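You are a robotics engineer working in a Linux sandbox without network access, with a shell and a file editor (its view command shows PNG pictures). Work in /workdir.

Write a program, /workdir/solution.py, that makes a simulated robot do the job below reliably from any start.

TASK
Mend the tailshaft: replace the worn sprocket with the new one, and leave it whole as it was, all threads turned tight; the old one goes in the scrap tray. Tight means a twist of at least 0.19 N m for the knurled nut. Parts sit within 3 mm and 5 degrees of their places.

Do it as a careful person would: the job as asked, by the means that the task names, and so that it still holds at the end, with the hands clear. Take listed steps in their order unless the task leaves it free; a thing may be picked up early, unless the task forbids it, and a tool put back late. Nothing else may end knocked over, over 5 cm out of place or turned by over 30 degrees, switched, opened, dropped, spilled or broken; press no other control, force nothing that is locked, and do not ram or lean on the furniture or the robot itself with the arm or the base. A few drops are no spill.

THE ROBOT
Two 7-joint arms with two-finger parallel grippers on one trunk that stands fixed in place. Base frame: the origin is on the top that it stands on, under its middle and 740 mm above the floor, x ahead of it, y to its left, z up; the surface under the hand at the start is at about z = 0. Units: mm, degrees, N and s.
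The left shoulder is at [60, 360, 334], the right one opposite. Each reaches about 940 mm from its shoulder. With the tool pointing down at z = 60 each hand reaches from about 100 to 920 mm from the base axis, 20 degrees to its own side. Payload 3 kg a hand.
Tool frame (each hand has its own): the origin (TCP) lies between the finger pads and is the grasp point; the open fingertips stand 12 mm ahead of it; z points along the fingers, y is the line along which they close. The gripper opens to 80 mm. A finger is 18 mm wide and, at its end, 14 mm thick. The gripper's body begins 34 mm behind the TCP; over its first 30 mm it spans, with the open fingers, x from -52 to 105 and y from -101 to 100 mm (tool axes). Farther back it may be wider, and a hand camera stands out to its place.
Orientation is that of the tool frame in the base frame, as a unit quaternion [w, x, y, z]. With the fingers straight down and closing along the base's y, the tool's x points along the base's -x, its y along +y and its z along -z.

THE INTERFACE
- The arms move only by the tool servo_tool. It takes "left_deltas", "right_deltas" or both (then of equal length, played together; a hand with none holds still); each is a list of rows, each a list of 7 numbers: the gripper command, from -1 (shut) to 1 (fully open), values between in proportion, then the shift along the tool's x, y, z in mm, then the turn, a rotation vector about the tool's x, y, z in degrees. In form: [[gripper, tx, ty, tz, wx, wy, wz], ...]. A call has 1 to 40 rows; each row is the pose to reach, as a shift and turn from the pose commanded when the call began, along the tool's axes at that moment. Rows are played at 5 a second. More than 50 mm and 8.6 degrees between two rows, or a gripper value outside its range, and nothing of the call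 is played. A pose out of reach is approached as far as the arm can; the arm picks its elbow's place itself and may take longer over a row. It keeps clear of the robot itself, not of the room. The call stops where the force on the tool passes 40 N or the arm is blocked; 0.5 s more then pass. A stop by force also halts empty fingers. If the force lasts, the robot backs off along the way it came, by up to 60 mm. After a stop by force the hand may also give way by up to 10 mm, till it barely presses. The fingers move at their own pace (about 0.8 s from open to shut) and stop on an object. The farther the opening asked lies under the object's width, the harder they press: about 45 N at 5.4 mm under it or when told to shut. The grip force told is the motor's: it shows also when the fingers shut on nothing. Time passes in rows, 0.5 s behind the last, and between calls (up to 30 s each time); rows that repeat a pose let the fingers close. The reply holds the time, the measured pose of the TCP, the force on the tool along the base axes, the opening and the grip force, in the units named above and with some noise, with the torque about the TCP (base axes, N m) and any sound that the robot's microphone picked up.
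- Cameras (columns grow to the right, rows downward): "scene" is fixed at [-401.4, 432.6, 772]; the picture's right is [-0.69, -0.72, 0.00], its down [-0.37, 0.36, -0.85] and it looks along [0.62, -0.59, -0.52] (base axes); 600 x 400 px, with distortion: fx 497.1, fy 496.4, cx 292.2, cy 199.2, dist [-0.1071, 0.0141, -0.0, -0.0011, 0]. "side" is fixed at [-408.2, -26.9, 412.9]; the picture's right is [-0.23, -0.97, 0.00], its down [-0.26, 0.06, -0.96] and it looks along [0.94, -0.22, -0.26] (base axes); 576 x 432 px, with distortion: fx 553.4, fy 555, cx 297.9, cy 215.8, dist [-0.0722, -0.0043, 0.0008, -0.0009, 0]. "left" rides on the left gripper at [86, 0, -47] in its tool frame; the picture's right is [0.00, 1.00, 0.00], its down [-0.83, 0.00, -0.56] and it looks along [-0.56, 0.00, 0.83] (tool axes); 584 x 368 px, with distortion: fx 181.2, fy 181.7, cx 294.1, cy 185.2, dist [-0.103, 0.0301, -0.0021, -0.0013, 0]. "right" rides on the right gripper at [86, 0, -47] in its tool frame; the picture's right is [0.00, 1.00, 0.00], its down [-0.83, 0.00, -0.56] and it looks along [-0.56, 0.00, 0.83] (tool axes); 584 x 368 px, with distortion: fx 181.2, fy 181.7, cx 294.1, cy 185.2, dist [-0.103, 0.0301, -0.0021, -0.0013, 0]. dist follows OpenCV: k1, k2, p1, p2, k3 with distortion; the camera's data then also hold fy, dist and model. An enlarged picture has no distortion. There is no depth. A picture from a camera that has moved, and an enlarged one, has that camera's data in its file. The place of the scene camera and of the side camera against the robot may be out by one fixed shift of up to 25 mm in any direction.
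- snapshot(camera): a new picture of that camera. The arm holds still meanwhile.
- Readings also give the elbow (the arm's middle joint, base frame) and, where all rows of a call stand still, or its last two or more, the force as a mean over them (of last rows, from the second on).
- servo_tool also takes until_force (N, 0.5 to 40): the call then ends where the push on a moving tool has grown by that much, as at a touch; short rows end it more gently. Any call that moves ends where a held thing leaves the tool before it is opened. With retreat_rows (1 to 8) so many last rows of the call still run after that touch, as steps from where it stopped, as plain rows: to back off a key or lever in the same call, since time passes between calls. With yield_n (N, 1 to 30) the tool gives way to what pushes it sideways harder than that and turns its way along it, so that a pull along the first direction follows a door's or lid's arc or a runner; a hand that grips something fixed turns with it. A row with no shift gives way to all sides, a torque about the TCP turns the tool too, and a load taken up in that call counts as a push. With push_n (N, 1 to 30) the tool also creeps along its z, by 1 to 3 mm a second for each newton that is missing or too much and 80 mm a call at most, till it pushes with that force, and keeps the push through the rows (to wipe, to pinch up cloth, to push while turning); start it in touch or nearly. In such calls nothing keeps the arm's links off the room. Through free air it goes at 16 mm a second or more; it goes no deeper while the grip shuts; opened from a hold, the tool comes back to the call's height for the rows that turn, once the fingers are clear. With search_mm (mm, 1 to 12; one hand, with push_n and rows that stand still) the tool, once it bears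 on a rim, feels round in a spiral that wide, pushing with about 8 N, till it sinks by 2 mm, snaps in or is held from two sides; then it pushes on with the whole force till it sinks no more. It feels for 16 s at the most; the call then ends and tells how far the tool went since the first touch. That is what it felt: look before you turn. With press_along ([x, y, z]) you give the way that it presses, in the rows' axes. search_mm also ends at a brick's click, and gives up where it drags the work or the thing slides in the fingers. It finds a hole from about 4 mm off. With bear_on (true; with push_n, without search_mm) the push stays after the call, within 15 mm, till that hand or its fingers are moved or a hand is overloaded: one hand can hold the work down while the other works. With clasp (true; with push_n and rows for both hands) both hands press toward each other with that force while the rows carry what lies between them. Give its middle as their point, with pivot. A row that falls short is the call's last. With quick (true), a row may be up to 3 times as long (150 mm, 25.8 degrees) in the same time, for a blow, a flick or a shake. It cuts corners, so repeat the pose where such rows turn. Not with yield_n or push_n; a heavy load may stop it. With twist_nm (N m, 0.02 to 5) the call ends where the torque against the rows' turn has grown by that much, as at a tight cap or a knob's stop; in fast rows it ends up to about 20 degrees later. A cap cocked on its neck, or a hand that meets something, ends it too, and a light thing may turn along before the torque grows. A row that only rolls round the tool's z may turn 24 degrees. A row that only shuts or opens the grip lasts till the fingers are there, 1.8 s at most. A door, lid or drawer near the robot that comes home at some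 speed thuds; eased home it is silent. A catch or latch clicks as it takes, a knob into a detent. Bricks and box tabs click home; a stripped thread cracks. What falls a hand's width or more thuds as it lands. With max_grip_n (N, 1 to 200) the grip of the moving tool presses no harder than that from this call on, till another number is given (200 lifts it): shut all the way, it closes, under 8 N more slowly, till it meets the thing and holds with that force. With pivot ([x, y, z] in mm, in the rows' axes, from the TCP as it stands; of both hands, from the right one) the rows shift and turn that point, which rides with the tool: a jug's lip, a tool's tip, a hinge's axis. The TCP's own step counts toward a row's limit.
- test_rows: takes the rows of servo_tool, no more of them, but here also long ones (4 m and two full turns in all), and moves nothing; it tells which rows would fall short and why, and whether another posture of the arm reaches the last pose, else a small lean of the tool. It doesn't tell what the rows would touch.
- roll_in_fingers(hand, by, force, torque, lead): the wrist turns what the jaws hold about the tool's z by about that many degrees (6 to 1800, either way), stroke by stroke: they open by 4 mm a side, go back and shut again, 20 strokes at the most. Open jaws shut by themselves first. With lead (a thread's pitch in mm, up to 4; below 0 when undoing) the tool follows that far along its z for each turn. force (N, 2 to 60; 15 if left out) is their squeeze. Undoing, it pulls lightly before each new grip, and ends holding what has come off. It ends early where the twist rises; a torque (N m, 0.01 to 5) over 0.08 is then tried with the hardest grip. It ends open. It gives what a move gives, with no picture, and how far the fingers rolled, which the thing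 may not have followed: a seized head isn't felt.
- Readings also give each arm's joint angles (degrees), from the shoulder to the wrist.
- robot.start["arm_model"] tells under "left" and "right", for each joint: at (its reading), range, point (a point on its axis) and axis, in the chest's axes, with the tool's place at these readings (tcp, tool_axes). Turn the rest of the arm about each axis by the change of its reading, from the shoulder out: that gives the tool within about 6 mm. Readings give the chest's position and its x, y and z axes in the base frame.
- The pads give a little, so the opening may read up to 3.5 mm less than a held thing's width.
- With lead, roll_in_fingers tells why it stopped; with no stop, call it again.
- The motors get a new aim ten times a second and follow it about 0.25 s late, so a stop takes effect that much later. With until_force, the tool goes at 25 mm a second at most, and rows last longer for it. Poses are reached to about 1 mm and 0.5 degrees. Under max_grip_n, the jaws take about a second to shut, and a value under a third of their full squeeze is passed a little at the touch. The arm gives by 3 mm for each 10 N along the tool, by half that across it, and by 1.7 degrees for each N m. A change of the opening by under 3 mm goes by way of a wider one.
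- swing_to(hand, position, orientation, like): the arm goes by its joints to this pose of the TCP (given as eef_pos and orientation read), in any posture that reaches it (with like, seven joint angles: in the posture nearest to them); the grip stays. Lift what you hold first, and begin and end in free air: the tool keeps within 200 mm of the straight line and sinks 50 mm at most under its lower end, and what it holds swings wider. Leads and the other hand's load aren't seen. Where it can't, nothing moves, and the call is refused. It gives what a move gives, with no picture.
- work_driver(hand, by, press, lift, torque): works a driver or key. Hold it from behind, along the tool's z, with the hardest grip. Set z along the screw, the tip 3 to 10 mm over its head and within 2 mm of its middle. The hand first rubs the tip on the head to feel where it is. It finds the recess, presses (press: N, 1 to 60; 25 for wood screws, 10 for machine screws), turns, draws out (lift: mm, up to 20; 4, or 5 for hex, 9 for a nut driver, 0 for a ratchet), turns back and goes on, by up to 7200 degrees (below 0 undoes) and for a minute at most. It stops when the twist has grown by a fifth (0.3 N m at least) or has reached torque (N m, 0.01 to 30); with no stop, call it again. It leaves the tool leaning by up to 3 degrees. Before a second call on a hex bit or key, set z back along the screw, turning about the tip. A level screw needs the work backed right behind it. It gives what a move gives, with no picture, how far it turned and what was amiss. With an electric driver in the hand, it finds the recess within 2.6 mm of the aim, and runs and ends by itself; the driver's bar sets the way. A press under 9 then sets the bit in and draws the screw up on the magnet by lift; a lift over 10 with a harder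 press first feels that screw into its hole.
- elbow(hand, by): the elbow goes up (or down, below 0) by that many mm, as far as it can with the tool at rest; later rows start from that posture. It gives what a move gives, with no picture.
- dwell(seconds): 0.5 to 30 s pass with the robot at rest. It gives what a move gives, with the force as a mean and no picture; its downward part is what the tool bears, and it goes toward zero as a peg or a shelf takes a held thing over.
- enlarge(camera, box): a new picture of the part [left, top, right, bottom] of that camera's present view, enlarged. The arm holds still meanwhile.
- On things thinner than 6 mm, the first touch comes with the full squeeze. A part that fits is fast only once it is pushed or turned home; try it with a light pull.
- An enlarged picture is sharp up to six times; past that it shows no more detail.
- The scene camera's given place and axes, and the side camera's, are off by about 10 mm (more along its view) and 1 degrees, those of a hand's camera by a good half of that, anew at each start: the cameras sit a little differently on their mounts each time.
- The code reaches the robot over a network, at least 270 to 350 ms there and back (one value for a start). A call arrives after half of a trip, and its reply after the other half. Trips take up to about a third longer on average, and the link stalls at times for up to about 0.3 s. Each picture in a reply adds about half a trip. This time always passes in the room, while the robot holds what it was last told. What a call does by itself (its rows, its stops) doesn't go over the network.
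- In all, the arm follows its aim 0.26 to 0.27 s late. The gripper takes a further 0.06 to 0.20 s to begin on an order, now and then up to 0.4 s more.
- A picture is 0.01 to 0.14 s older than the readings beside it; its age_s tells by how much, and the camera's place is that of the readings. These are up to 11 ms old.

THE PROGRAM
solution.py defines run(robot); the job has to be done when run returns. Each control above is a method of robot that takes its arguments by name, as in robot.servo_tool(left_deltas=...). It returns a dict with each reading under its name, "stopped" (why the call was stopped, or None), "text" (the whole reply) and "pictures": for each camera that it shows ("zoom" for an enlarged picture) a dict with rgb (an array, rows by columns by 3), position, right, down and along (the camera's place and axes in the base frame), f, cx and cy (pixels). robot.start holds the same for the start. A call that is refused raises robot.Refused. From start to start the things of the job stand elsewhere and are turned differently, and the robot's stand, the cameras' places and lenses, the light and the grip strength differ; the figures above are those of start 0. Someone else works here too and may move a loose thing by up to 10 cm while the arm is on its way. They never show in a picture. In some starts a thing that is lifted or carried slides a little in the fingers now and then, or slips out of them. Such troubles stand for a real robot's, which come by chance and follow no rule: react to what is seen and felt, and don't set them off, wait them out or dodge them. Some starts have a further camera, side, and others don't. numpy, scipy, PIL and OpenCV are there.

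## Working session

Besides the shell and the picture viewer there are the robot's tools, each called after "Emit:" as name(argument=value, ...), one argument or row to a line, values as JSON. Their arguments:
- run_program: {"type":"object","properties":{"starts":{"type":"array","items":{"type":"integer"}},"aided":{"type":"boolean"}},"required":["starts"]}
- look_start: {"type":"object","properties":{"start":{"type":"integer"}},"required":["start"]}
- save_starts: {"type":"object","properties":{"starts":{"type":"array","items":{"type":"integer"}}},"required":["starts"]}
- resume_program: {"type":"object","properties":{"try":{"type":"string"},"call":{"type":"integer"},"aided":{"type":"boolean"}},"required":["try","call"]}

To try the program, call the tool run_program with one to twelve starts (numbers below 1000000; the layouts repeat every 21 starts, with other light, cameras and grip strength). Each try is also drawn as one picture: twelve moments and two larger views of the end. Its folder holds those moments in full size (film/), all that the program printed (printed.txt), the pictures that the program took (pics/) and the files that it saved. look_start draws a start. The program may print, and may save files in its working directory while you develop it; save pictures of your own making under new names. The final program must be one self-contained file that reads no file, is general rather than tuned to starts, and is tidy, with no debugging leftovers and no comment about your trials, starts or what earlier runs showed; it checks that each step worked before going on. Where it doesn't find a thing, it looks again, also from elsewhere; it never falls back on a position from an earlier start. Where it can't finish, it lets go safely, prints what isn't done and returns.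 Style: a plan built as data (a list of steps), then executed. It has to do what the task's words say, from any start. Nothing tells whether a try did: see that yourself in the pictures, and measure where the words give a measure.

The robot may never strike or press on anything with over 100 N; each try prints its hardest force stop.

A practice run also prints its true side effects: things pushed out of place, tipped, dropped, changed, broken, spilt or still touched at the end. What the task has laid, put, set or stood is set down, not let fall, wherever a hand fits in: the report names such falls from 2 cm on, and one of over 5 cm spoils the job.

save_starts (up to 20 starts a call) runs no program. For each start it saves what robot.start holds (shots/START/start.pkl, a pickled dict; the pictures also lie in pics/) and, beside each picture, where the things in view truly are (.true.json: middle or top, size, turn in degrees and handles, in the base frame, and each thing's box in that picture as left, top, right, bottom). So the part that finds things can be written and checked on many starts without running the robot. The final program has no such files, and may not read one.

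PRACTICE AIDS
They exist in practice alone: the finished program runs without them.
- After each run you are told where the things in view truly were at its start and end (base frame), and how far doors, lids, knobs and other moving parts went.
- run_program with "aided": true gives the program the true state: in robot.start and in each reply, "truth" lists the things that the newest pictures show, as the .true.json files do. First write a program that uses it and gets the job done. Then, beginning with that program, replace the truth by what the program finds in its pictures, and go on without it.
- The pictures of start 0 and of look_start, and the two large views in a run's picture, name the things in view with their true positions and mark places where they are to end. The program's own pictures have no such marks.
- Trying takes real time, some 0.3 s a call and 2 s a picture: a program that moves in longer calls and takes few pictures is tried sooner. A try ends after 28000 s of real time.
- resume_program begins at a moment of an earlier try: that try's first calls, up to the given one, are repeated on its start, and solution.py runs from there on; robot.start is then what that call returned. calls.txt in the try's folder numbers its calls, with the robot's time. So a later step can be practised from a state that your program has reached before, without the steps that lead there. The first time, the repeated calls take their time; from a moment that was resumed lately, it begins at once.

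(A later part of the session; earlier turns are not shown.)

```bash
cd /workdir; cat src/60_vision.py src/70_worker.py
```

```text
# ---------------------------------------------------------------- pictures

def circle(radius, z, count=24):
    return np.column_stack([radius * heading(np.arange(count) * 360 / count), np.full(count, z)])


def patch(xs, ys, z):
    return np.array([[x, y, z] for x in xs for y in ys], float)


def round_edge(radius, z, count):
    """An outline: rows of a point on an edge and of the way that the edge runs there."""
    return np.hstack([circle(radius, z, count), circle(1, 0, count)[:, [1, 0, 2]] * [-1, 1, 0]])


def straight_edges(start, end, z, count, copies):
    """The outline of a straight edge and of its copies round the middle."""
    start, way = np.array([*start, z], float), np.array([*np.subtract(end, start), 0], float)
    turns = np.outer(np.arange(copies), [0, 0, 360 / copies])
    points = from_local(start + np.outer((np.arange(count) + 0.5) / count, way), turns)
    ways = from_local(np.tile(way / np.linalg.norm(way), (count, 1)), turns)
    return np.concatenate([points, ways], 2).reshape(-1, 6)


def outline_of(name):
    """The edges of a thing's upper faces."""
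    if name == SHAFT:
        return np.vstack([straight_edges((-48, 35), (48, 35), PLATE_TOP, 20, 2),
                          straight_edges((50, -33), (50, 33), PLATE_TOP, 12, 2),
                          straight_edges((53, 12), (73, 12), 5, 4, 2), straight_edges((53, -12), (73, -12), 5, 4, 2)])
    part = PARTS[name]
    if part.square:
        edges = [straight_edges((part.bore, -8), (part.bore, 8), part.height, 8, 4)]
    else:
        edges = [round_edge(part.bore, part.height, 32)]
    if name in (WORN, NEW):
        flanks = [straight_edges((30.5, 4.9 * side), (34.5, 2.4 * side), TEETH_TOP, 2, 12) for side in (1, -1)]
        return np.vstack(edges + flanks + [round_edge(HUB_RADIUS, part.height, 24)])
    seal = [round_edge(radius, part.height, 24) for radius in (10.1, 14.7) if name == BEARING]
    return np.vstack(edges + seal + [round_edge(part.radius - 0.4, part.height, 48)])


def paint_of(name):
    """How a thing looks from afar: rows of a colour, its weight and the points that have it."""
    if name == SHAFT:
        return [("brown", 1.0, circle(31, 58, 12)), ("green", 1.0, circle(23, 78, 8)),
                ("ground", -0.5, circle(20, 40, 4)), ("ground", 0.2, circle(95, 0, 8))]
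    if name == TRAY:
        def frame(a, b, z):
            return np.vstack([patch(np.linspace(-a, a, 5), (-b, b), z), patch((-a, a), (-b / 2, 0, b / 2), z)])
        return [("red", 0.3, frame(45, 32, TRAY_FLOOR)), ("red", 0.7, frame(69, 54, TRAY_RIM)),
                ("red", -0.7, frame(83, 68, TRAY_RIM))]
    if name == LEAFLET:
        xs, (front, ridge, _) = np.linspace(-1, 1, 7) * (LEAFLET_HALF - 8), LEAFLET_SECTION
        face = np.vstack([patch(xs, [y], z) for y, z in front + np.outer((0.04, 0.35, 0.65, 0.96), ridge - front)])
        round_it = np.vstack([patch(xs, [front[0] - 12], 0), patch(xs[[0, -1]] * 1.1, (-90, -50), 0)])
        return [("pale", 0.6, face), ("ground", -1.5, face), ("ground", 0.4, round_it)]
    part = PARTS[name]
    top = circle(0.75 * part.radius, TEETH_TOP if name in (WORN, NEW) else part.height, 8)
    ring = circle(part.radius + 9 + 0.4 * part.height, 0, 12)
    own = {NEW: "pale", WORN: "brown", COLLAR: "brown"}.get(name, "thing")
    return [(own, 0.3, top), ("thing", 0.7, top), ("thing", -1.0, ring)]


def lattice(spans, step):
    axes = [np.arange(-round(span / step), round(span / step) + 1) * step for span in spans]
    return np.stack(np.meshgrid(*axes, indexing="ij"), -1).reshape(-1, len(spans))


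class View:
    """A picture, with its camera's place put right by mount (shift, turn), and the balls that hide things."""

    def __init__(self, picture, mount, screens):
        self.picture, self.screens = picture, screens
        self.size = np.array(picture["rgb"].shape[1::-1])
        self.focus = np.array([picture["f"], picture.get("fy") or picture["f"]])
        self.middle = np.array([picture["cx"], picture["cy"]])
        self.distortion = np.zeros(5) if picture.get("dist") is None else np.array(picture["dist"], float)
        axes = np.column_stack([picture[key] for key in ("right", "down", "along")])
        self.position = picture["position"] + axes @ mount[:3]
        self.axes = axes @ Rotation.from_rotvec(mount[3:], degrees=True).as_matrix()

    def pixels(self, points):
        local = (points - self.position) @ self.axes
        x, y = (local[..., k] / np.maximum(local[..., 2], 1) for k in (0, 1))
        if self.distortion.any():
            k1, k2, p1, p2, k3 = self.distortion
            r2 = x * x + y * y
            gain = 1 + r2 * (k1 + r2 * (k2 + r2 * k3)) + 2 * (p1 * y + p2 * x)
            x, y = x * gain + p2 * r2, y * gain + p1 * r2
        return np.stack([x, y], -1) * self.focus + self.middle

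    def unscreened(self, points):
        sight, centres = points - self.position, self.screens[:, :3] - self.position
        length = np.linalg.norm(sight, axis=1, keepdims=True)
        ahead = sight / length @ centres.T
        nearest = np.clip(ahead, 0, length)
        return ((centres ** 2).sum(1) + nearest * (nearest - 2 * ahead) > self.screens[:, 3] ** 2).all(1)

    def sees(self, points):
        pixels = self.pixels(points)
        return ((pixels > 2) & (pixels < self.size - 3)).all(1) & self.unscreened(points)

    @cached_property
    def colours(self):
        """Masks of a wide picture, with a blank border. Colours are taken relative to the blue bench."""
        grid = np.mgrid[:self.size[1]:4, :self.size[0]:4][::-1].reshape(2, -1).T + 1.5
        lens = np.array([[self.focus[0], 0, self.middle[0]], [0, self.focus[1], self.middle[1]], [0, 0, 1]])
        flat = cv2.undistortPoints(grid[:, None], lens, self.distortion)[:, 0]
        rays = np.column_stack([flat, np.ones(len(flat))]) @ self.axes.T
        useful = self.unscreened(self.position + 2000 * rays) & (rays[:, 2] < -0.25 * np.linalg.norm(rays, axis=1))
        useful &= grid[:, 1] < 0.85 * self.size[1]  # the gripper's body fills the rest
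        useful = useful.reshape(-(-self.size[1] // 4), -1).repeat(4, 0).repeat(4, 1)[:self.size[1], :self.size[0]]
        r, g, b = np.moveaxis(np.log(cv2.GaussianBlur(self.picture["rgb"].astype(np.float32), (0, 0), 0.6) + 4), 2, 0)
        tones = np.dstack([b - r, g - (r + b) / 2, (r + g + b) / 3])
        blue = tones[useful & (np.abs(tones[..., 1] + 0.01) < 0.08) & (tones[..., 2] > 3.7) & (tones[..., 0] > 0.1)]
        if len(blue) < 2000:
            blue, useful = np.zeros((1, 3)), useful & False
        bench = np.median(blue[blue[:, 0] >= np.percentile(blue[:, 0], 90) - 0.12], axis=0)
        cool, green, light = np.moveaxis(tones - bench, 2, 0)
        red = (cool < -0.6) & (green < -0.13)
        masks = {"any": useful, "red": red, "brown": (cool < -0.55) & (green > -0.06),
                 "green": (green > 0.09) & (cool < -0.12),
                 "ground": red | (cool > -0.15) & (cool < 0.25) & (np.abs(green) < 0.07) & (light > -1),
                 "pale": (cool < -0.2) & (cool > -0.6) & (np.abs(green - 0.04) < 0.08) & (light > 0.1)}
        masks["thing"] = ~masks["ground"]
        return {name: np.pad(mask & useful, 1) for name, mask in masks.items()}

    def coloured(self, points, *names):
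        columns, rows = np.moveaxis(np.clip(self.pixels(points) + 1.5, 0, self.size + 1).astype(int), -1, 0)
        return [self.colours[name][rows, columns] for name in names]

    def edges(self, blur):
        """For each pixel, how clearly an edge runs through it, as a vector at twice the edge's angle."""
        image = cv2.GaussianBlur(np.log(self.picture["rgb"].astype(np.float32) + 12), (0, 0), blur)
        dx, dy = (cv2.Sobel(image, -1, *order) * blur / 8 for order in ((1, 0), (0, 1)))
        xx, yy, xy = (dx * dx).sum(2), (dy * dy).sum(2), (dx * dy).sum(2)
        strongest = cv2.dilate(xx + yy, np.ones((2 * int(1.2 * blur + 0.5) + 1,) * 2))
        return np.dstack([yy - xx, -2 * xy]) / (strongest + 0.03 ** 2)[..., None]

    def edge_scores(self, edges, outline, places):
        at, ahead = (self.pixels(placed(points, places))
                     for points in (outline[:, :3], outline[:, :3] + 0.2 * outline[:, 3:]))
        dx, dy = np.moveaxis(ahead - at, -1, 0)
        found = cv2.remap(edges, at.astype(np.float32), None, cv2.INTER_LINEAR)
        return ((found[..., 0] * (dx * dx - dy * dy) + found[..., 1] * 2 * dx * dy) / (dx * dx + dy * dy)).mean(1)

    def match(self, outline, place, reach, turn=0.0, depth=0.0):
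        """The place (x, y, z, yaw) near the given one where the outline fits best, and how well (0 to 1).

        It may shift level by reach, turn by turn, and move along the line of sight by the share depth.
        """
        seen = self.sees(placed(outline[:, :3], place))
        if seen.mean() < 0.5:
            return place, 0.0
        size, outline = np.hypot(*outline[:, :2].T).max(), outline[seen]
        spans = np.array([reach, reach, depth * size, np.radians(turn) * size])
        for step in (max(1.0, size / 22), 0.5, 0.15):
            sight = place[:3] + outline[:, 2].mean() * UP - self.position
            moves = np.array([[1, 0, 0, 0], [0, 1, 0, 0], [*(sight / size), 0], [0, 0, 0, np.degrees(1 / size)]])
            edges = self.edges(max(0.9, max(0.9 * step, 0.4) * self.focus[0] / (sight @ self.axes[:, 2])))
            places = place + lattice(spans, step) @ moves
            scores = np.concatenate([self.edge_scores(edges, outline, some)
                                     for some in np.array_split(places, 1 + len(places) // 2000)])
            place, spans = places[np.argmax(scores)], np.minimum(spans, 1.2 * step)
        return place, scores.max()


def likeness(views, paint, places):
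    """How well a paint fits the wide views at each of the places (x, y, yaw)."""
    scores = np.zeros(len(places))
    for some in np.array_split(np.arange(len(places)), 1 + len(places) // 3000):
        for colour, weight, points in paint:
            spots = from_local(points, places[some])
            hits, seen = sum(np.sum(view.coloured(spots, colour, "any"), -1) for view in views)
            scores[some] += weight * hits / (seen + 0.15 * len(points))
    return scores


def peaks(places, scores, count, apart, turn):
    """The indices of the best places, leaving out those near a better one."""
    order, chosen = np.argsort(-scores), []
    while len(order) and len(chosen) < count:
        chosen.append(order[0])
        dx, dy, dyaw = (places[order] - places[order[0]]).T
        order = order[(np.hypot(dx, dy) > apart) | (np.abs(wrap(dyaw)) > turn)]
    return chosen


def sightings(views, name, area, step, period=0.0):
    """The places (x, y, z, yaw) on the area's cells that look most like a thing, each with its score."""
    paint, cells = paint_of(name), int(step / CELL)
    size = max(np.hypot(*points[:, :2].T).max() for _, _, points in paint)
    turn = np.degrees(step / size) if period else 0.0
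    yaws = np.arange(0, period, 1.5 * turn) if period else [0.0]
    spots = GRID[::cells, ::cells][area[::cells, ::cells]]
    if not len(spots):
        return []
    places = np.column_stack([np.repeat(spots, len(yaws), 0), np.tile(yaws, len(spots))])
    places = places[peaks(places, likeness(views, paint, places), 40, 2.2 * step, 2 * turn)]
    for share in (1.0, 0.4):
        tries = places[:, None] + lattice([1, 1, bool(period)], 0.5) * [step, step, turn] * share
        scores = likeness(views, paint, tries.reshape(-1, 3)).reshape(len(places), -1)
        best = scores >= scores.max(1, keepdims=True) - 0.01
        places, scores = (tries * best[..., None]).sum(1) / best.sum(1, keepdims=True), scores.max(1)
    return [(np.insert(places[i], 2, 0), scores[i]) for i in peaks(places, scores, 5, 0.7 * size, 180)]


def fit_mount(sights, centre):
    """A camera's error on its mount, from views of one point; also that point and the worst miss."""
    def misses(values):
        mount, point, result = values[:6], np.append(values[6:], centre[2]), []
        for view, seen_at in sights:
            true = View(view.picture, mount, view.screens)
            mm_a_pixel = np.linalg.norm(point - true.position) / true.focus
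            result.append((true.pixels(point) - view.pixels(seen_at)) * mm_a_pixel)
        return np.array(result)

    def residuals(values):
        return np.concatenate([misses(values).ravel() / 0.2, values[:3] / 4, values[3:6] / 0.5])

    values = optimize.least_squares(residuals, np.append(np.zeros(6), centre[:2]), diff_step=1e-4).x
    return values[:6], values[6:], np.abs(misses(values)).max()


# ---------------------------------------------------------------- getting about and finding things

# turn: the part's yaw less the hand's azimuth.
Hold = namedtuple("Hold", "name hand grasp turn")
CLEAR_MATCH = 0.33
LIKELY = {SHAFT: 0.45, TRAY: 0.5, LEAFLET: 0.6}


def poses_at(spots, z, azimuths, tilt):
    return np.array([[x, y, z, azimuth, tilt] for x, y in spots for azimuth in azimuths], float)


def survey_poses():
    """Sets of high poses for each hand; a picture is taken from one pose of each set."""
    inner, outer = [(240, 190), (290, 190), (240, 250)], [(300, 310), (220, 380), (340, 380)]
    for spots, azimuths, tilt in ((inner, (180, 160, 200), 34), (inner + outer, (180, 150, 210), 0),
                                  (outer, (120, 140, 220, 240), 34), (inner, (90, 120, 240, 270), 25),
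                                  ([(100, 190), (140, 230), (60, 170)], (90, 135, 180, 225, 270), 34)):
        for hand, side in zip(HANDS, (1, -1)):
            yield hand, poses_at(spots, 440, azimuths, tilt) * [1, side, 1, side, 1]


class Worker:
    """Moves the arms about, and finds things with the cameras on the hands."""

    def __init__(self, robot):
        self.arms = Arms(robot)
        self.room = Room({hand: self.arms.joints(hand) for hand in HANDS})
        self.planner = Planner(self.room, self.arms)
        self.first_pictures = {hand: (robot.start["pictures"][hand], self.arms.place(hand)) for hand in HANDS}
        self.mounts, self.hold, self.hand = {}, None, HANDS[0]

    def balls(self, hand):
        balls = tool_balls(self.arms.width(hand))
        if self.hold and self.hold.hand == hand:
            return np.vstack([balls, part_balls(self.hold.name, self.hold.grasp.tilt, grip_offset(self.hold.grasp))])
        return balls

    def check_hold(self):
        if self.hold and self.arms.width(self.hold.hand) < self.hold.grasp.width - 12:
            name, position = self.hold.name, self.arms.place(self.hold.hand)[0]
            self.hold, self.room.places[name] = None, np.array([*position[:2], 0, 0])
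            self.room.lost.add(name)
            raise Trouble(f"the {name} has left the fingers")

    def swing(self, hand, joints, pose=None):
        for attempt in range(4):
            routes = list(islice(self.planner.routes(hand, joints, self.balls(hand)), attempt + 1))
            if not routes:
                break
            arrived = all(self.arms.swing(hand, q, pose if q is routes[-1][-1] else None) for q in routes[-1])
            self.check_hold()
            if arrived:
                return True
        return False

    def retire(self, hand):
        rest = self.planner.rest.get(hand)
        if rest is not None and np.abs(self.arms.joints(hand) - rest).max() > 15 and not self.swing(hand, rest):
            raise Trouble(f"the {hand} arm found no way to its rest")

    def approach(self, stance):
        """Go to the top of a stance's upright line; a stance that the robot cannot take is struck off."""
        self.retire(other(stance.hand))
        self.hand = stance.hand
        if (self.swing(stance.hand, stance.joints, raised(stance.pose, stance.rise))
                and (not stance.rise or self.arms.can_glide(stance.hand, stance.pose))):
            return True
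        self.planner.refused.append(stance)
        return False

    def look_from(self, hand, poses):
        return any(self.approach(stance) for stance in self.planner.stances(hand, poses, 0, self.balls(hand))[:4])

    def view_of(self, hand, picture):
        screens = [MAST_BALLS]
        for each in HANDS:
            centres = arm_centres(each, self.arms.joints(each))
            screens.append(np.column_stack([centres, ARM_RADII + 12])[:-8 if each == hand else None])
        balls = self.balls(hand)
        balls = balls[np.linalg.norm(balls[:, :3] - CAMERA_AT, axis=1) > 45]
        screens.append(np.column_stack([tool_centres(*self.arms.place(hand), balls), balls[:, 3] + 2]))
        return View(picture, self.mounts.get(hand, np.zeros(6)), np.vstack(screens))

    def wide(self, hand):
        return self.view_of(hand, self.arms.call("snapshot", camera=hand)["pictures"][hand])

    def foreseen(self, hand):
        """The wide view that the hand's camera has now, without taking the picture."""
        picture, (first_position, first_axes) = self.first_pictures[hand]
        position, axes = self.arms.place(hand)
        turn = axes @ first_axes.T
        moved = {key: turn @ picture[key] for key in ("right", "down", "along")}
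        return self.view_of(hand, {**picture, **moved,
                                   "position": position + turn @ (picture["position"] - first_position)})

    def close_up(self, hand, points, margin):
        """An enlarged view of the points; None if they are out of sight."""
        view = self.foreseen(hand)
        if view.sees(points).mean() < 0.7:
            return None
        pixels = view.pixels((points[:, None] + circle(margin + 3, 0, 8)).reshape(-1, 3))
        low, high = pixels.min(0), pixels.max(0)
        half = view.size / 2 * np.clip(((high - low) / view.size).max(), 1 / 6, 0.95)
        middle = np.clip((low + high) / 2, half, view.size - half)
        box = np.concatenate([middle - half, middle + half]).round().astype(int).tolist()
        return self.view_of(hand, self.arms.call("enlarge", camera=hand, box=box)["pictures"]["zoom"])

    def sight(self, hand, name, place, reach, turn=0.0):
        """A close view of a thing, and the place near the given one at which it shows; else None."""
        outline = outline_of(name)
        view = self.close_up(hand, placed(outline[:, :3], place), reach)
        if view:
            found, quality = view.match(outline, place, reach, turn, 0.03 if hand in self.mounts else 0.07)
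            if quality > CLEAR_MATCH:
                line = found[:3] + outline[:, 2].mean() * UP - view.position
                found[:3] += line * (place[2] - found[2]) / line[2]
                return view, found
        return None

    def measure(self, hand, name, place, reach):
        seen = self.sight(hand, name, place, reach, 45.0 * PARTS[name].square)
        return seen[1] if seen else None

    def likely_places(self, views, name, area):
        step, period = {LEAFLET: (20, 360), TRAY: (15, 180)}.get(name, (CELL, 0))
        return [place for place, score in sightings(views, name, area, step, period)
                if score > LIKELY.get(name, 0.55)]

    def survey(self):
        """Find the shaft, the new sprocket, the tray, and what stands in the way."""
        room, views = self.room, []

        def take_in(view):
            views.append(view)
            room.add_view(view.coloured(np.dstack([GRID, 0 * GRID[..., 0]]), "ground")[0])

        for hand in HANDS:
            take_in(self.view_of(hand, self.first_pictures[hand][0]))
        for hand, poses in survey_poses():
            if not self.look_from(hand, poses):
                continue
            take_in(self.wide(hand))
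            if len(views) < 4:
                continue
            self.take_stock(views)
            if {SHAFT, NEW, TRAY} <= set(room.places) and (room.leaflet is not None or len(views) > 5):
                return
        missing = [name for name in (SHAFT, NEW, TRAY) if name not in room.places]
        if missing:
            raise Trouble("no picture shows the " + " or the ".join(missing))

    def take_stock(self, views):
        room = self.room
        hidden = (room.off_bench < -40) & ~room.seen_low & (room.under_robot > 70)
        for place in self.likely_places(views, LEAFLET, hidden)[:1]:
            room.leaflet = place[[0, 1, 3]]
            room.add_view(room.seen_low)
        for place in self.likely_places(views, TRAY, room.off_bench < 0)[:1]:
            room.places[TRAY] = place
        for name, top in ((SHAFT, NUT), (NEW, NEW)):
            for place in [] if name in room.places else self.likely_places(views, name, room.vacant(name)):
                place[2] = PARTS[top].seat if name == SHAFT else 0
                hands = sorted(HANDS, key=lambda hand: np.linalg.norm(self.foreseen(hand).position - place[:3]))
                seen = next(filter(None, (self.sight(hand, top, place, 22, 45.0 * (name == NEW)) for hand in hands)), None)
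                if seen:
                    room.places[name] = seen[1]
                    break
        if SHAFT in room.places and NUT not in room.places:
            room.set_shaft(room.places[SHAFT][:2], 0.0)

    def calibrate(self, hand, name):
        """Find how the hand's camera sits, from views of a part from several sides; gives the part's place."""
        place, top, sights, used = self.room.places[name].copy(), PARTS[name].height * UP, [], []
        for tilt, height in ((30, 120), (45, 45), (0, 45), (0, 45), (45, 45), (20, 60), (0, 70), (35, 80)):
            poses = poses_at([place[:2]], place[2] + top[2] + height, range(0, 360, 15), tilt)
            stances = self.planner.stances(hand, poses, 0, self.balls(hand))
            earlier = [azimuth for each, azimuth in used if each == tilt]
            stances.sort(key=lambda s: s.cost - 0.2 * min([150, *np.abs(wrap(s.pose[3] - earlier))]))
            stance = next((stance for stance in stances[:3] if self.approach(stance)), None)
            if stance is None:
                continue
            self.arms.call("dwell", seconds=0.5)
            seen = self.sight(hand, name, place, 18, 45.0 * PARTS[name].square)
            if seen:
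                used.append((tilt, stance.pose[3]))
                sights.append((seen[0], seen[1][:3] + top))
                mount, place[:2], miss = fit_mount(sights, place[:3] + top)
                if len(sights) >= 5 and miss < 0.8:
                    self.mounts[hand] = mount
                    return np.append(place[:3], seen[1][3])
        raise Trouble(f"the views of the {name} from the {hand} hand do not agree")

    def find_on_shaft(self, hand, name):
        """Where a part sits on the shaft, home or caught higher up; None if it is not there."""
        part, shaft, outline = PARTS[name], self.room.places[SHAFT], outline_of(name)
        heights = [part.seat] + [SHOULDER] * part.square + [THREAD_START] * (name == NUT) + [SHAFT_TOP]
        places = [shaft + [0, 0, height, 0] for height in heights]
        view = self.close_up(hand, np.vstack([placed(outline[:, :3], place) for place in places]), 3)
        if not view:
            return None
        screens, fits = view.screens, []
        for place in places:
            stem = [[*shaft[:2], z, 7.5] for z in np.arange(place[2] + part.height + 8, SHAFT_TOP, 4)]
            view.screens = np.vstack([screens] + stem)
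            fits.append(view.match(outline, place, 2, 45.0 * part.square))
        place, quality = max(fits, key=lambda fit: fit[1])
        return np.array([*shaft[:2], *place[2:]]) if quality > CLEAR_MATCH else None

    def find_about(self, hand, name):
        """Where a loose thing lies, by a wide picture and a close one; None if they don't show it."""
        room, last, views = self.room, self.room.places[name], [self.wide(hand)]
        near = np.hypot(*np.moveaxis(GRID - room.places[TRAY][:2], -1, 0)) < 200
        for place in self.likely_places(views, TRAY, near)[:1]:
            if views[0].sees(placed(circle(70, TRAY_RIM), place)).mean() > 0.7:
                room.places[TRAY] = place
                if name == TRAY:
                    return place
        places = [] if name == TRAY else self.likely_places(views, name, room.vacant(name))
        for place in sorted(places, key=lambda place: np.hypot(*(place - last)[:2])):
            place[2] = TRAY_FLOOR * room.in_tray(place)
            found = self.measure(hand, name, place, 14)
            if found is not None:
                return found
        return None

    def search(self, name):
        """Look for a thing that is not where it was thought to be: from here, from above it, from all round."""
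        room, last = self.room, self.room.places[name]
        spots = last[:2] + np.vstack([[0, 0], 60 * heading(np.arange(0, 360, 90))])
        lookouts = [(self.hand, None)] + [(self.hand, poses_at(spots, z, azimuths, 30)) for z, azimuths in (
            (230, (180, 210, 150)), (300, (90, 120, 60)), (300, (270, 240, 300)))]
        for hand, poses in lookouts + list(survey_poses()):
            if poses is not None and not self.look_from(hand, poses):
                continue
            by_shaft = name != TRAY and np.hypot(*(last - room.places[SHAFT])[:2]) < 30
            found = self.find_on_shaft(hand, name) if by_shaft else None
            if found is None:
                found = self.find_about(hand, name)
            if found is not None:
                room.places[name] = found
                room.lost.discard(name)
                return
        raise Lost(f"no picture shows the {name}")
```

```bash
cd /workdir; cat src/80_job.py; cat dev/log.py; cat mk.sh build.sh sub.py dev/lg.sh
```

```text
# ---------------------------------------------------------------- the job

GRIP, TWIST = 30.0, 0.3
NUT_GRASP = grasps_of(NUT)[0]
NUT_TCP = -grip_offset(NUT_GRASP)[2]  # how far the TCP is over the nut's underside
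NUT_OPENING = 48.0


class Mender(Worker):
    """Carries out the steps of the plan."""

    def __init__(self, robot):
        super().__init__(robot)
        self.main = None  # the hand that works at the shaft

    def get_ready(self):
        """Choose the hand for the shaft, put the other away, and measure the shaft closely."""
        room, shaft = self.room, self.room.places[SHAFT][:2]
        for hand in HANDS:
            work = [[*shaft, 200], [*shaft, 450], [*(shaft + BASE[other(hand)][:2]) / 2, 550],
                    [*room.places[TRAY][:2], 300], [*room.places[NEW][:2], 300]]
            self.planner.choose_rest(hand, np.array(work))
        rolls = [self.planner.roll(hand, [*shaft, PARTS[NUT].seat + NUT_TCP], 30)[0] for hand in HANDS]
        if not any(rolls):
            raise Trouble("neither hand has room to turn the nut")
        self.main = min(filter(None, rolls), key=lambda stance: stance.cost).hand
        shaft = self.calibrate(self.main, NUT)[:2]
        for tilt, z in ((34, 260), (45, 230), (20, 300), (0, 280)):
            if self.look_from(self.main, poses_at([shaft], z, range(0, 360, 30), tilt)):
                seen = self.sight(self.main, SHAFT, np.array([*shaft, 0, 0]), 3, 90)
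                if seen:
                    return room.set_shaft(shaft, seen[1][3])
        raise Trouble("no picture shows how the shaft's foot is turned")

    def rise_from(self, place):
        if self.room.at_shaft(place):
            return SHAFT_TOP + 16 - place[2]
        return 50.0 if self.room.in_tray(place) else 40.0

    def stances_at(self, hand, name, grasp, place, period):
        """Stances in which the hand has a part at a place, in steps of period from the place's yaw."""
        room, at_shaft = self.room, self.room.at_shaft(place)
        if at_shaft and (hand != self.main or not grasp.fits_shaft):
            return []
        poses = holding_poses(place, place[3] + np.arange(0, 360, period), grasp.tilt, grip_offset(grasp))
        return self.planner.stances(hand, poses, self.rise_from(place), tool_balls(opening_for(grasp)),
                                    [name] + room.stack() * at_shaft)

    def nut_stance(self, height):
        """The stance for turning the nut, and half the angle of a stroke."""
        position = [*self.room.places[SHAFT][:2], height + NUT_TCP]
        return self.planner.roll(self.main, position, SHAFT_TOP + 16 - height)

    def delivery(self, hold, goal):
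        """The best stance in which to let go of a held part at its goal, and its place then; or None."""
        room, (name, hand, grasp, turn) = self.room, hold
        if goal == SHAFT:
            place = room.places[SHAFT] + [0, 0, THREAD_START if name == NUT else PARTS[name].seat, -turn]
            places, period = [place], 90 if PARTS[name].square else 15
        elif goal == TRAY:
            x, y, _, yaw = room.places[TRAY]
            places = [[*spot, 0] for spot in from_local(patch((0, 20, -20), [0], TRAY_FLOOR), (x, y, yaw))]
            period = 5
        else:
            places, period = islice(room.free_spots(name), 12), 15
        best = None
        for rank, place in enumerate(np.array(place) for place in places):
            stances = self.stances_at(hand, name, grasp, place, period)
            if not stances:
                continue
            cost = stances[0].cost + 2 * rank
            if goal == BENCH and name == NEW:
                onward = self.stances_at(self.main, name, grasps_of(name)[0], place, 15)
                cost += onward[2].cost if len(onward) > 2 else 100
            if best is None or cost < best[0].cost:
                best = stances[0]._replace(cost=cost), np.append(place[:3], stances[0].pose[3] + turn)
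            if best[0].cost < 15 + 2 * rank:
                break
        return best

    def best_grasp(self, name, goal, detour):
        """How to take a part: the hold, the stance, and whether that hold gets it to its goal."""
        place = self.room.places[name]
        for hand in (self.main, other(self.main)):
            ways = []
            for rank, grasp in enumerate(grasps_of(name)):
                keyed = goal == SHAFT and grasp.fits_shaft and PARTS[name].square
                for stance in self.stances_at(hand, name, grasp, place, grasp.period)[:4 if keyed else 1]:
                    hold = Hold(name, hand, grasp, place[3] - stance.pose[3])
                    onward = self.delivery(hold, goal)
                    cost = stance.cost + 2 * rank + (onward[0].cost if onward else detour)
                    ways.append((cost, hold, stance, bool(onward)))
                if ways and min(way[0] for way in ways) < 30:
                    break
            if ways:
                return min(ways, key=lambda way: way[0])[1:]
        raise Trouble(f"no hand has room to take the {name}")

    def slide(self, hand, z, force):
        """Go straight up or down to a height, stopping at a touch; gives how far short the hand ended."""
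        pose = self.arms.aimed(hand)
        pose[2] = z
        self.arms.glide(hand, pose, step=10, until_force=force)
        self.check_hold()
        return abs(self.arms.pose(hand)[2] - z)

    def lower(self, stance, force):
        """Lower the held part till it touches; gives how far over the stance's height that was."""
        self.slide(stance.hand, stance.pose[2] - 3, force)
        return self.arms.pose(stance.hand)[2] - stance.pose[2]

    def grip(self, hold, force=GRIP, way_there=()):
        """Go through the poses on the way there with the jaws open, and shut them on the part."""
        hand = hold.hand
        poses = [*way_there] or [self.arms.aimed(hand)]
        self.arms.play(hand, np.array(poses + poses[-1:]), [self.arms.opening[hand]] * len(poses) + [0],
                       max_grip_n=force)
        width = self.arms.width(hand)
        if not -5 < width - hold.grasp.width < 3:
            raise Trouble(f"the jaws closed to {width:.0f} mm on the {hold.name}")
        self.hold = hold

    def lift(self, stance):
        hand, top = stance.hand, stance.pose[2] + stance.rise
        for _ in range(3):
            if self.slide(hand, top, 15) < 5:
                del self.room.places[self.hold.name]
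                return
            self.arms.glide(hand, self.arms.pose(hand), settle=3, yield_n=1.5)
        raise Trouble(f"the {self.hold.name} does not lift off")

    def let_go(self, stance, place):
        hold, self.hold = self.hold, None
        self.room.places[hold.name] = place
        self.arms.set_jaws(hold.hand, opening_for(hold.grasp))
        self.slide(hold.hand, stance.pose[2] + stance.rise, 10)

    def pick(self, hold, stance):
        """Take a part up; False if the plan for it has to be made anew."""
        room, arms, (name, hand, grasp, _), pose = self.room, self.arms, hold, stance.pose
        if hand not in self.mounts:
            room.places[name] = self.calibrate(hand, name)
            return False
        if not self.approach(stance):
            return False
        arms.set_jaws(hand, opening_for(grasp))
        if not room.on_shaft(name):
            last = room.places[name]
            found = self.measure(hand, name, last, 12)
            if found is None:
                room.lost.add(name)
                return False
            room.places[name], turned_by = found, wrap(found[3] - last[3], 90)
            if np.hypot(*(found - last)[:2]) > 3 or abs(turned_by) > 4:
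                return False
            pose = holding_poses(found, pose[3] + turned_by, grasp.tilt, grip_offset(grasp))[0]
        line = [raised(pose, stance.rise - down) for down in np.linspace(0, stance.rise, 2 + int(stance.rise // 10))]
        arms.play(hand, np.array(line), until_force=5)
        if arms.pose(hand)[2] - pose[2] > 2.5:
            self.planner.refused.append(stance)
            raise Trouble(f"the hand met something on its way down to the {name}")
        self.grip(hold)
        self.lift(stance)
        return True

    def set_down(self, goal):
        """Lay the held part on the bench or in the tray; it stays held if the place turns out not to do."""
        room, hold = self.room, self.hold
        stance, place = self.delivery(hold, goal) or (None, None)
        if stance is None:
            raise Trouble(f"there is no room to lay the {hold.name} down")
        if not self.approach(stance) or goal == TRAY and not self.tray_is_there():
            return
        if self.lower(stance, 3) > 5.5 + 10 * len(room.taken):
            room.taken.append(place[:2])
            self.slide(hold.hand, stance.pose[2] + stance.rise, 10)
            return
        room.taken.clear()
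        self.let_go(stance, place)
        if goal == TRAY:
            self.confirm(hold.name)

    def tray_is_there(self):
        last = self.room.places[TRAY]
        if likeness([self.wide(self.hand)], paint_of(TRAY), last[None, [0, 1, 3]])[0] > LIKELY[TRAY]:
            return True
        self.search(TRAY)
        return False

    def confirm(self, name):
        """Look whether a part that was just let go lies where it should."""
        room = self.room
        if room.on_shaft(name):
            found = self.find_on_shaft(self.hand, name)
        else:
            found = self.measure(self.hand, name, room.places[name], 8)
        if found is None:
            room.lost.add(name)
        else:
            room.places[name] = found

    def feel_in(self, hand):
        """Feel round for the way on, and push the held part in as far as it goes."""
        pose = self.arms.aimed(hand)
        self.arms.play(hand, np.array([pose, pose]), push_n=8, search_mm=4,
                       press_along=(tool_axes(pose).T @ -UP).tolist())
        self.check_hold()

    def wriggle(self, hand):
        """Turn the held part to and fro under a light push, to bring its square onto the shaft's."""
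        pose, offset = self.arms.aimed(hand), grip_offset(self.hold.grasp)
        middle = pose[:3] + from_local(offset[None], (0, 0, pose[3]))[0]
        poses = holding_poses(middle, pose[3] + 7 * np.sin(np.linspace(0, 2 * np.pi, 25)), pose[4], offset)
        self.arms.play(hand, poses, push_n=4, press_along=(tool_axes(pose).T @ -UP).tolist(), twist_nm=0.3)
        self.check_hold()

    def slide_on(self):
        """Put the held part over the shaft and down to its seat."""
        hold, hand = self.hold, self.hold.hand
        stance, place = self.delivery(hold, SHAFT) or (None, None)
        if stance is None:
            raise Trouble(f"there is no room to fit the {hold.name}")
        if not self.approach(stance):
            return
        over = self.lower(stance, 4)
        remedies = [self.feel_in] * 2 + [self.wriggle, self.feel_in] * PARTS[hold.name].square
        for count, remedy in enumerate(remedies):
            if over < (4.5 if count else 2):
                break
            remedy(hand)
            over = self.lower(stance, 4)
        if over > 4.5:
            raise Trouble(f"the {hold.name} does not go down the shaft")
        self.let_go(stance, place)
        if abs(over) > 2:
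            self.confirm(hold.name)

    def rolling(self, stance, angle, z=None):
        """Poses that bring the upright hand to the height z and roll it to an angle from the stance's."""
        pose = self.arms.aimed(stance.hand)
        start = wrap(pose[3] - stance.pose[3])
        angles = np.linspace(start, angle, 1 + int(np.ceil(abs(angle - start) / 23.9)))
        rolls = [[*stance.pose[:2], pose[2] if z is None else z, stance.pose[3] + a, 0] for a in angles]
        return np.vstack([pose, rolls])

    def stroke(self, stance, half, way, z, force, **options):
        """Grip the nut at the height z and turn it one stroke, clockwise if way is 1; it stays gripped."""
        self.hold, self.arms.opening[stance.hand] = None, NUT_OPENING
        self.grip(Hold(NUT, stance.hand, NUT_GRASP, 0.0), force, self.rolling(stance, way * half, z))
        return self.arms.play(stance.hand, self.rolling(stance, -way * half)[1:], **options)

    def nut_is_free(self, hand):
        z = self.arms.aimed(hand)[2]
        free = self.slide(hand, z + 4, 4) < 1.2
        if not free:
            self.slide(hand, z, 20)
        return free

    def go_to_nut(self, height):
        for _ in range(6):
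            stance, half = self.nut_stance(height)
            if stance is None:
                break
            if self.approach(stance):
                return stance, half
        raise Trouble("there is no room to turn the nut")

    def reach_nut(self, height):
        stance, half = self.go_to_nut(height)
        self.arms.set_jaws(stance.hand, NUT_OPENING)
        if self.slide(stance.hand, stance.pose[2], 5) > 2.5:
            raise Trouble("the hand met something on its way down to the nut")
        return stance, half

    def unscrew(self):
        """Run the nut up its thread and lift it off."""
        height = min(self.room.places[NUT][2], THREAD_START)
        stance, half = self.reach_nut(height)
        travel = PITCH * half / 180
        for count in range(int(2 * (THREAD_START - PARTS[NUT].seat) / travel)):
            self.stroke(stance, half, -1, min(height + travel / 2, THREAD_START) + NUT_TCP, 45 if count < 2 else GRIP)
            height = self.room.places[NUT][2] = min(height + travel, THREAD_START)
            if height > THREAD_START - 0.5 and self.nut_is_free(stance.hand):
                return self.lift(stance)
        raise Trouble("the nut does not come off its thread")

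    def start_nut(self):
        """Put the held nut on the shaft and turn it till its thread holds."""
        stance, half = self.go_to_nut(THREAD_START)
        hand = stance.hand
        for _ in range(3):
            self.arms.play(hand, self.rolling(stance, half))
            if self.lower(stance, 3) > 2:
                self.feel_in(hand)
            self.arms.play(hand, self.rolling(stance, -half), push_n=4)
            self.check_hold()
            height = self.arms.pose(hand)[2] - NUT_TCP
            if not self.nut_is_free(hand):
                return self.let_go(stance, self.room.places[SHAFT] + [0, 0, min(height, THREAD_START - 0.3), 0])
            self.slide(hand, stance.pose[2] + 10, 10)
        raise Trouble("the nut's thread does not take")

    def tighten(self):
        """Run the nut down, turn it tight, and see that it is on its seat."""
        self.bring(NUT, SHAFT)
        place, seat = self.room.places[NUT], PARTS[NUT].seat
        stance, half = self.reach_nut(place[2])
        hand, travel, twisted = stance.hand, PITCH * half / 180, None
        while place[2] - travel > seat + 0.2 and not twisted:
            twisted = self.stroke(stance, half, 1, place[2] - travel / 2 + NUT_TCP, 12, twist_nm=0.12)
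            place[2] -= travel
        self.hold, angle = None, min(2 * half, 150)
        for _ in range(int((place[2] - seat + 3 * PITCH) / travel)):
            self.arms.opening[hand] = NUT_OPENING
            self.arms.play(hand, self.rolling(stance, half, place[2] + NUT_TCP))
            if "twist" in (self.arms.twist(hand, angle, TWIST) or ""):
                break
            place[2] = max(place[2] - PITCH * angle / 360, seat)
        else:
            raise Trouble("the nut turns on and does not get tight")
        self.slide(hand, stance.pose[2] + stance.rise, 10)
        self.search(NUT)
        if self.room.places[NUT][2] > seat + 1:
            self.bring(NUT, BENCH)
            raise Trouble("the nut got tight above its seat")

    def is_at(self, name, goal):
        room = self.room
        if name in room.lost or name not in room.places:
            return False
        place = room.places[name]
        if goal == SHAFT:
            return room.at_shaft(place) and place[2] < (THREAD_START if name == NUT else PARTS[name].seat + 1)
        return room.in_tray(place) == (goal == TRAY) and not room.at_shaft(place)

    def recover(self):
        """After a trouble: get the hand clear, with its part if that is loose, and doubt what lay near."""
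        room, arms, hand = self.room, self.arms, self.hand
        here = arms.pose(hand)
        if self.hold and self.hold.name in room.places:
            room.lost.add(self.hold.name)
            self.hold = None
        if not self.hold:
            arms.set_jaws(hand, arms.width(hand) + 16 if arms.width(hand) > 15 else 50)
        near = [name for name, place in room.places.items() if np.hypot(*(place[:2] - here[:2])) < 30]
        top = SHAFT_TOP + 60 if SHAFT in near else 90
        if here[2] < top:
            self.slide(hand, top, 20)
        room.lost.update(name for name in near if name in PARTS and not room.on_shaft(name))

    def bring(self, name, goal):
        """Get a part to its goal, by way of the bench where one hold won't do."""
        room, detour, target = self.room, 45, BENCH
        for _ in range(40):
            if self.hold and target != SHAFT:
                self.set_down(target)
            elif self.hold:
                self.start_nut() if name == NUT else self.slide_on()
            elif name in room.lost:
                self.search(name)
            elif self.is_at(name, goal):
                return
            elif name == NUT and room.on_shaft(NUT):
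                self.unscrew()
            else:
                hold, stance, direct = self.best_grasp(name, goal, detour)
                if self.pick(hold, stance):
                    target, detour = (goal, detour) if direct else (BENCH, 2 * detour)
        raise Trouble(f"the {name} did not get there")

    def make_sure(self, name, goal):
        """Look whether a part is still at its goal, and bring it back if it is not."""
        if not self.hold:
            self.search(name)
        self.bring(name, goal)

    def carry_out(self, step):
        """Do a step, and again after a mishap."""
        for tries_left in reversed(range(step.tries)):
            try:
                return step.action(self, *step.arguments)
            except Trouble as trouble:
                if not tries_left or isinstance(trouble, Lost):
                    raise
                print(f"Trying again, as {trouble}.")
                with suppress(Trouble):
                    self.recover()

    def stand_clear(self):
        """Lay down what is still held, and take both hands away from the work."""
        if self.hold or self.main:
            with suppress(Trouble):
                if self.hold:
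                    self.recover()
                for _ in range(5):
                    if self.hold:
                        self.set_down(BENCH)
        for hand in (self.hand, other(self.hand)):
            with suppress(Trouble):
                self.retire(hand)


Step = namedtuple("Step", "text action arguments tries")
OVER_SPROCKET = (NUT, COLLAR, BEARING, SLEEVE, DISC)
PLAN = [
    Step("find the things", Mender.survey, (), 2),
    Step("measure the shaft", Mender.get_ready, (), 2),
    *(Step(f"take the {name} off", Mender.bring, (name, BENCH), 7) for name in OVER_SPROCKET),
    Step(f"lay the {WORN} in the {TRAY}", Mender.bring, (WORN, TRAY), 7),
    *(Step(f"put the {name} on", Mender.bring, (name, SHAFT), 7) for name in (NEW, *reversed(OVER_SPROCKET))),
    Step(f"tighten the {NUT}", Mender.tighten, (), 4),
    Step(f"see that the {WORN} still lies in the {TRAY}", Mender.make_sure, (WORN, TRAY), 3),
]


def run(robot):
    mender = Mender(robot)
    for index, step in enumerate(PLAN):
        try:
            mender.carry_out(step)
        except (Trouble, robot.Refused) as trouble:
            print(f"Stopped, as {trouble}. Not done: " + "; ".join(left.text for left in PLAN[index:]) + ".")
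            break
    else:
        print("The tailshaft is mended.")
    mender.stand_clear()


# ======== development logging (not part of the solution)
import pickle, time, traceback
np.set_printoptions(precision=1,suppress=True,linewidth=200)
LOG=open('log.txt','w'); PICS=[]; STATE=dict(t=0,truth=None,cpu=time.process_time())
def say(*a): print(f"{STATE['t']:6.1f}",*a,file=LOG,flush=True)
def f1(x): return '['+' '.join(f'{v:.1f}' for v in np.ravel(x))+']'
_call=Arms.call
def _logged_call(self,method,**k):
    cpu=time.process_time()-STATE['cpu']
    try: r=_call(self,method,**k)
    except self.robot.Refused as e:
        say('  REFUSED',method,str(e)[:200]); raise
    finally: STATE['cpu']=time.process_time()
    STATE['t']=r.get('t',STATE['t']); STATE['n']=STATE.get('n',0)+1
    if r.get('truth'): STATE['truth']=r['truth']
    h=k.get('hand') or k.get('camera') or ('left' if 'left_deltas' in k else 'right' if 'right_deltas' in k else STATE.get('h','left')); STATE['h']=h
    opts={a:(b if not isinstance(b,list) else len(b)) for a,b in k.items() if a not in('hand','camera','position','orientation','like','press_along','box')}
    extra=''
    if method=='test_rows': extra=' '.join(l for l in r['text'].split('\n') if 'short' in l)[:150]
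    elif method in('snapshot','enlarge'):
        p=r['pictures'].get('zoom') or r['pictures'][h]; PICS.append(dict(hand=h,pic=p,t=STATE['t'],truth=r.get('truth'),tool=self.place(h),width=self.width(h),joints={x:self.joints(x) for x in HANDS},matches=[])); extra=f'pic {len(PICS)-1}'
    else:
        extra=f"{f1(self.pose(h))} w {self.width(h):.1f} F {f1(r[h+'_wrist_force'])}"
        if method=='swing_to': extra+=f' q {self.joints(h).round().astype(int).tolist()}'
        if method=='roll_in_fingers': extra+=f" rolled {r.get('fingers rolled')} q7 {self.joints(h)[6]:.0f}"
        odd=[l for l in r['text'].split('\n') if any(w in l for w in('sound','heard','out of reach','microphone'))]
        if odd: extra+=' !! '+' '.join(odd)[:160]
    say(f"  #{STATE['n']}",method,h[0],' '.join(f'{a.replace("left_","").replace("right_","")}={b}' for a,b in opts.items()),extra,('STOP '+r['stopped'][:170].replace('the force on the tool changed by as much as was asked; the commanded pose now lies on the row\'s line, as far along as the tool got','touch')) if r.get('stopped') else '',f'cpu {cpu:.1f}' if cpu>0.5 else '')
    return r
Arms.call=_logged_call
def true_of(name):
    name=NUT if name==SHAFT else name
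    t=[x for x in (STATE['truth'] or []) if x['name']==name and 'centre' in x and not(name==DISC and abs(x['centre'][2]-32)<1 and x['centre'][2]>20)]
    return f"true {t[0]['centre']} yaw {t[0]['yaw']} tilt {t[0].get('tilt')}" if t else ''
_outline=outline_of
def outline_of(name):
    STATE['name']=name; return _outline(name)
_match=View.match
def _logged_match(self,outline,place,*a,**k):
    p,q=_match(self,outline,place,*a,**k); n=STATE['name']
    say('    match',n,'from',f1(place),'->',f1(p),f'q {q:.2f}',true_of(n))
    if PICS: PICS[-1]['matches'].append((n,place.copy(),p.copy(),q,a)); PICS[-1]['screens']=self.screens; PICS[-1]['campos']=self.position; PICS[-1]['camaxes']=self.axes
    return p,q
View.match=_logged_match
_sightings=sightings
def sightings(views,name,*a):
    r=_sightings(views,name,*a); say('    sightings',name,len(views),'views',[f'{f1(p)} {s:.2f}' for p,s in r[:3]],true_of(name)); return r
_fit_mount=fit_mount
def fit_mount(*a):
    r=_fit_mount(*a); say('    mount',np.round(r[0],2).tolist(),np.round(r[1],2).tolist(),f'miss {r[2]:.2f}'); return r
def _wrap(cls,name,show):
    f=getattr(cls,name)
    def g(self,*a,**k):
        say(name,show(self,*a,**k))
        try: return f(self,*a,**k)
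        except Trouble as e: say('TROUBLE in',name,':',e); raise
    setattr(cls,name,g); return g
_wrap(Mender,'pick',lambda s,h,st:f'{h.name} {h.hand} tilt {h.grasp.tilt} w {h.grasp.width} pose {f1(st.pose)} cost {st.cost:.0f}')
_wrap(Worker,'approach',lambda s,st:f'{st.hand} {f1(st.pose)} rise {st.rise:.0f} cost {st.cost:.0f}')
for _n in('set_down','search','confirm','slide_on','unscrew','start_nut','recover','feel_in','wriggle','calibrate'): _wrap(Mender,_n,lambda s,*a:str(a))
_run=run
def run(robot):
    global PLAN
    def step(text,action):
        def g(m,*a):
            STATE['m']=m; say('=====',text); return action(m,*a)
        return g
    PLAN=[x._replace(action=step(x.text,x.action)) for x in (CUT(PLAN) if 'CUT' in globals() else PLAN)]
    try: _run(robot)
    except Exception: say(traceback.format_exc()); print(traceback.format_exc()[-600:])
    finally:
        m=STATE.get('m'); say('end',m and {k:f1(v) for k,v in m.room.places.items()},m and m.room.leaflet)
        for p in PICS: p['pic']=dict(p['pic'],rgb=cv2.imencode('.jpg',p['pic']['rgb'],[1,97])[1]) if globals().get('JPG') else p['pic']
        pickle.dump(dict(pics=PICS,low=m and m.room.seen_low,mounts=m and m.mounts,places=m and m.room.places,leaflet=m and m.room.leaflet,start={h:robot.start['pictures'][h] for h in HANDS},start_joints={h:robot.start[h+'_joint angles'] for h in HANDS}),open('log.pkl','wb'))
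#!/bin/sh
# usage: ./mk.sh [extra python appended]
cd /workdir && ./build.sh && (cat built.py dev/log.py; echo "$1") > solution.py
#!/bin/sh
cd /workdir && cat src/*.py > built.py && python3 -c "import ast;ast.parse(open('/workdir/built.py').read())" && wc -l built.py
def sub(f,a,b):
    f='/workdir/src/'+f if '/' not in f else f
    s=open(f).read(); assert s.count(a)>=1,(f,a); open(f,'w').write(s.replace(a,b,1))
#!/bin/sh
# usage: dev/lg.sh rundir [from to]   compact log;  no range: only the notable lines
f=/workdir/runs/$1/log.txt
if [ -n "$2" ]; then awk -v a=$2 -v b=$3 '{t=$1+0; if (t>=a && t<=b) print}' $f | grep -v "test_rows . deltas=[0-9]* *$" | sed 's/servo_tool/sv/; s/deltas=/n/; s/stopped in row/row/; s/([a-z]* hand)//; s/  */ /g' | cut -c1-${W:-190}
else grep -E "=====|TROUBLE|REFUSED s[ev]|!!|Trace|Error|search \(|wriggle|short|calibrate|confirm|force on the tool passed|blocked|left the" $f | sed 's/servo_tool/sv/; s/deltas=/n/; s/  */ /g; s/===== //' | cut -c1-${W:-170} | awk '/^ ?[0-9.]+ (take|put|lay|find|measure|tighten|see) /{printf "%s:%s ", int($1), substr($2,1,1) substr($4,1,2) substr($5,1,3); next} {print ""; print}' | grep -v '^$'; echo; fi
```

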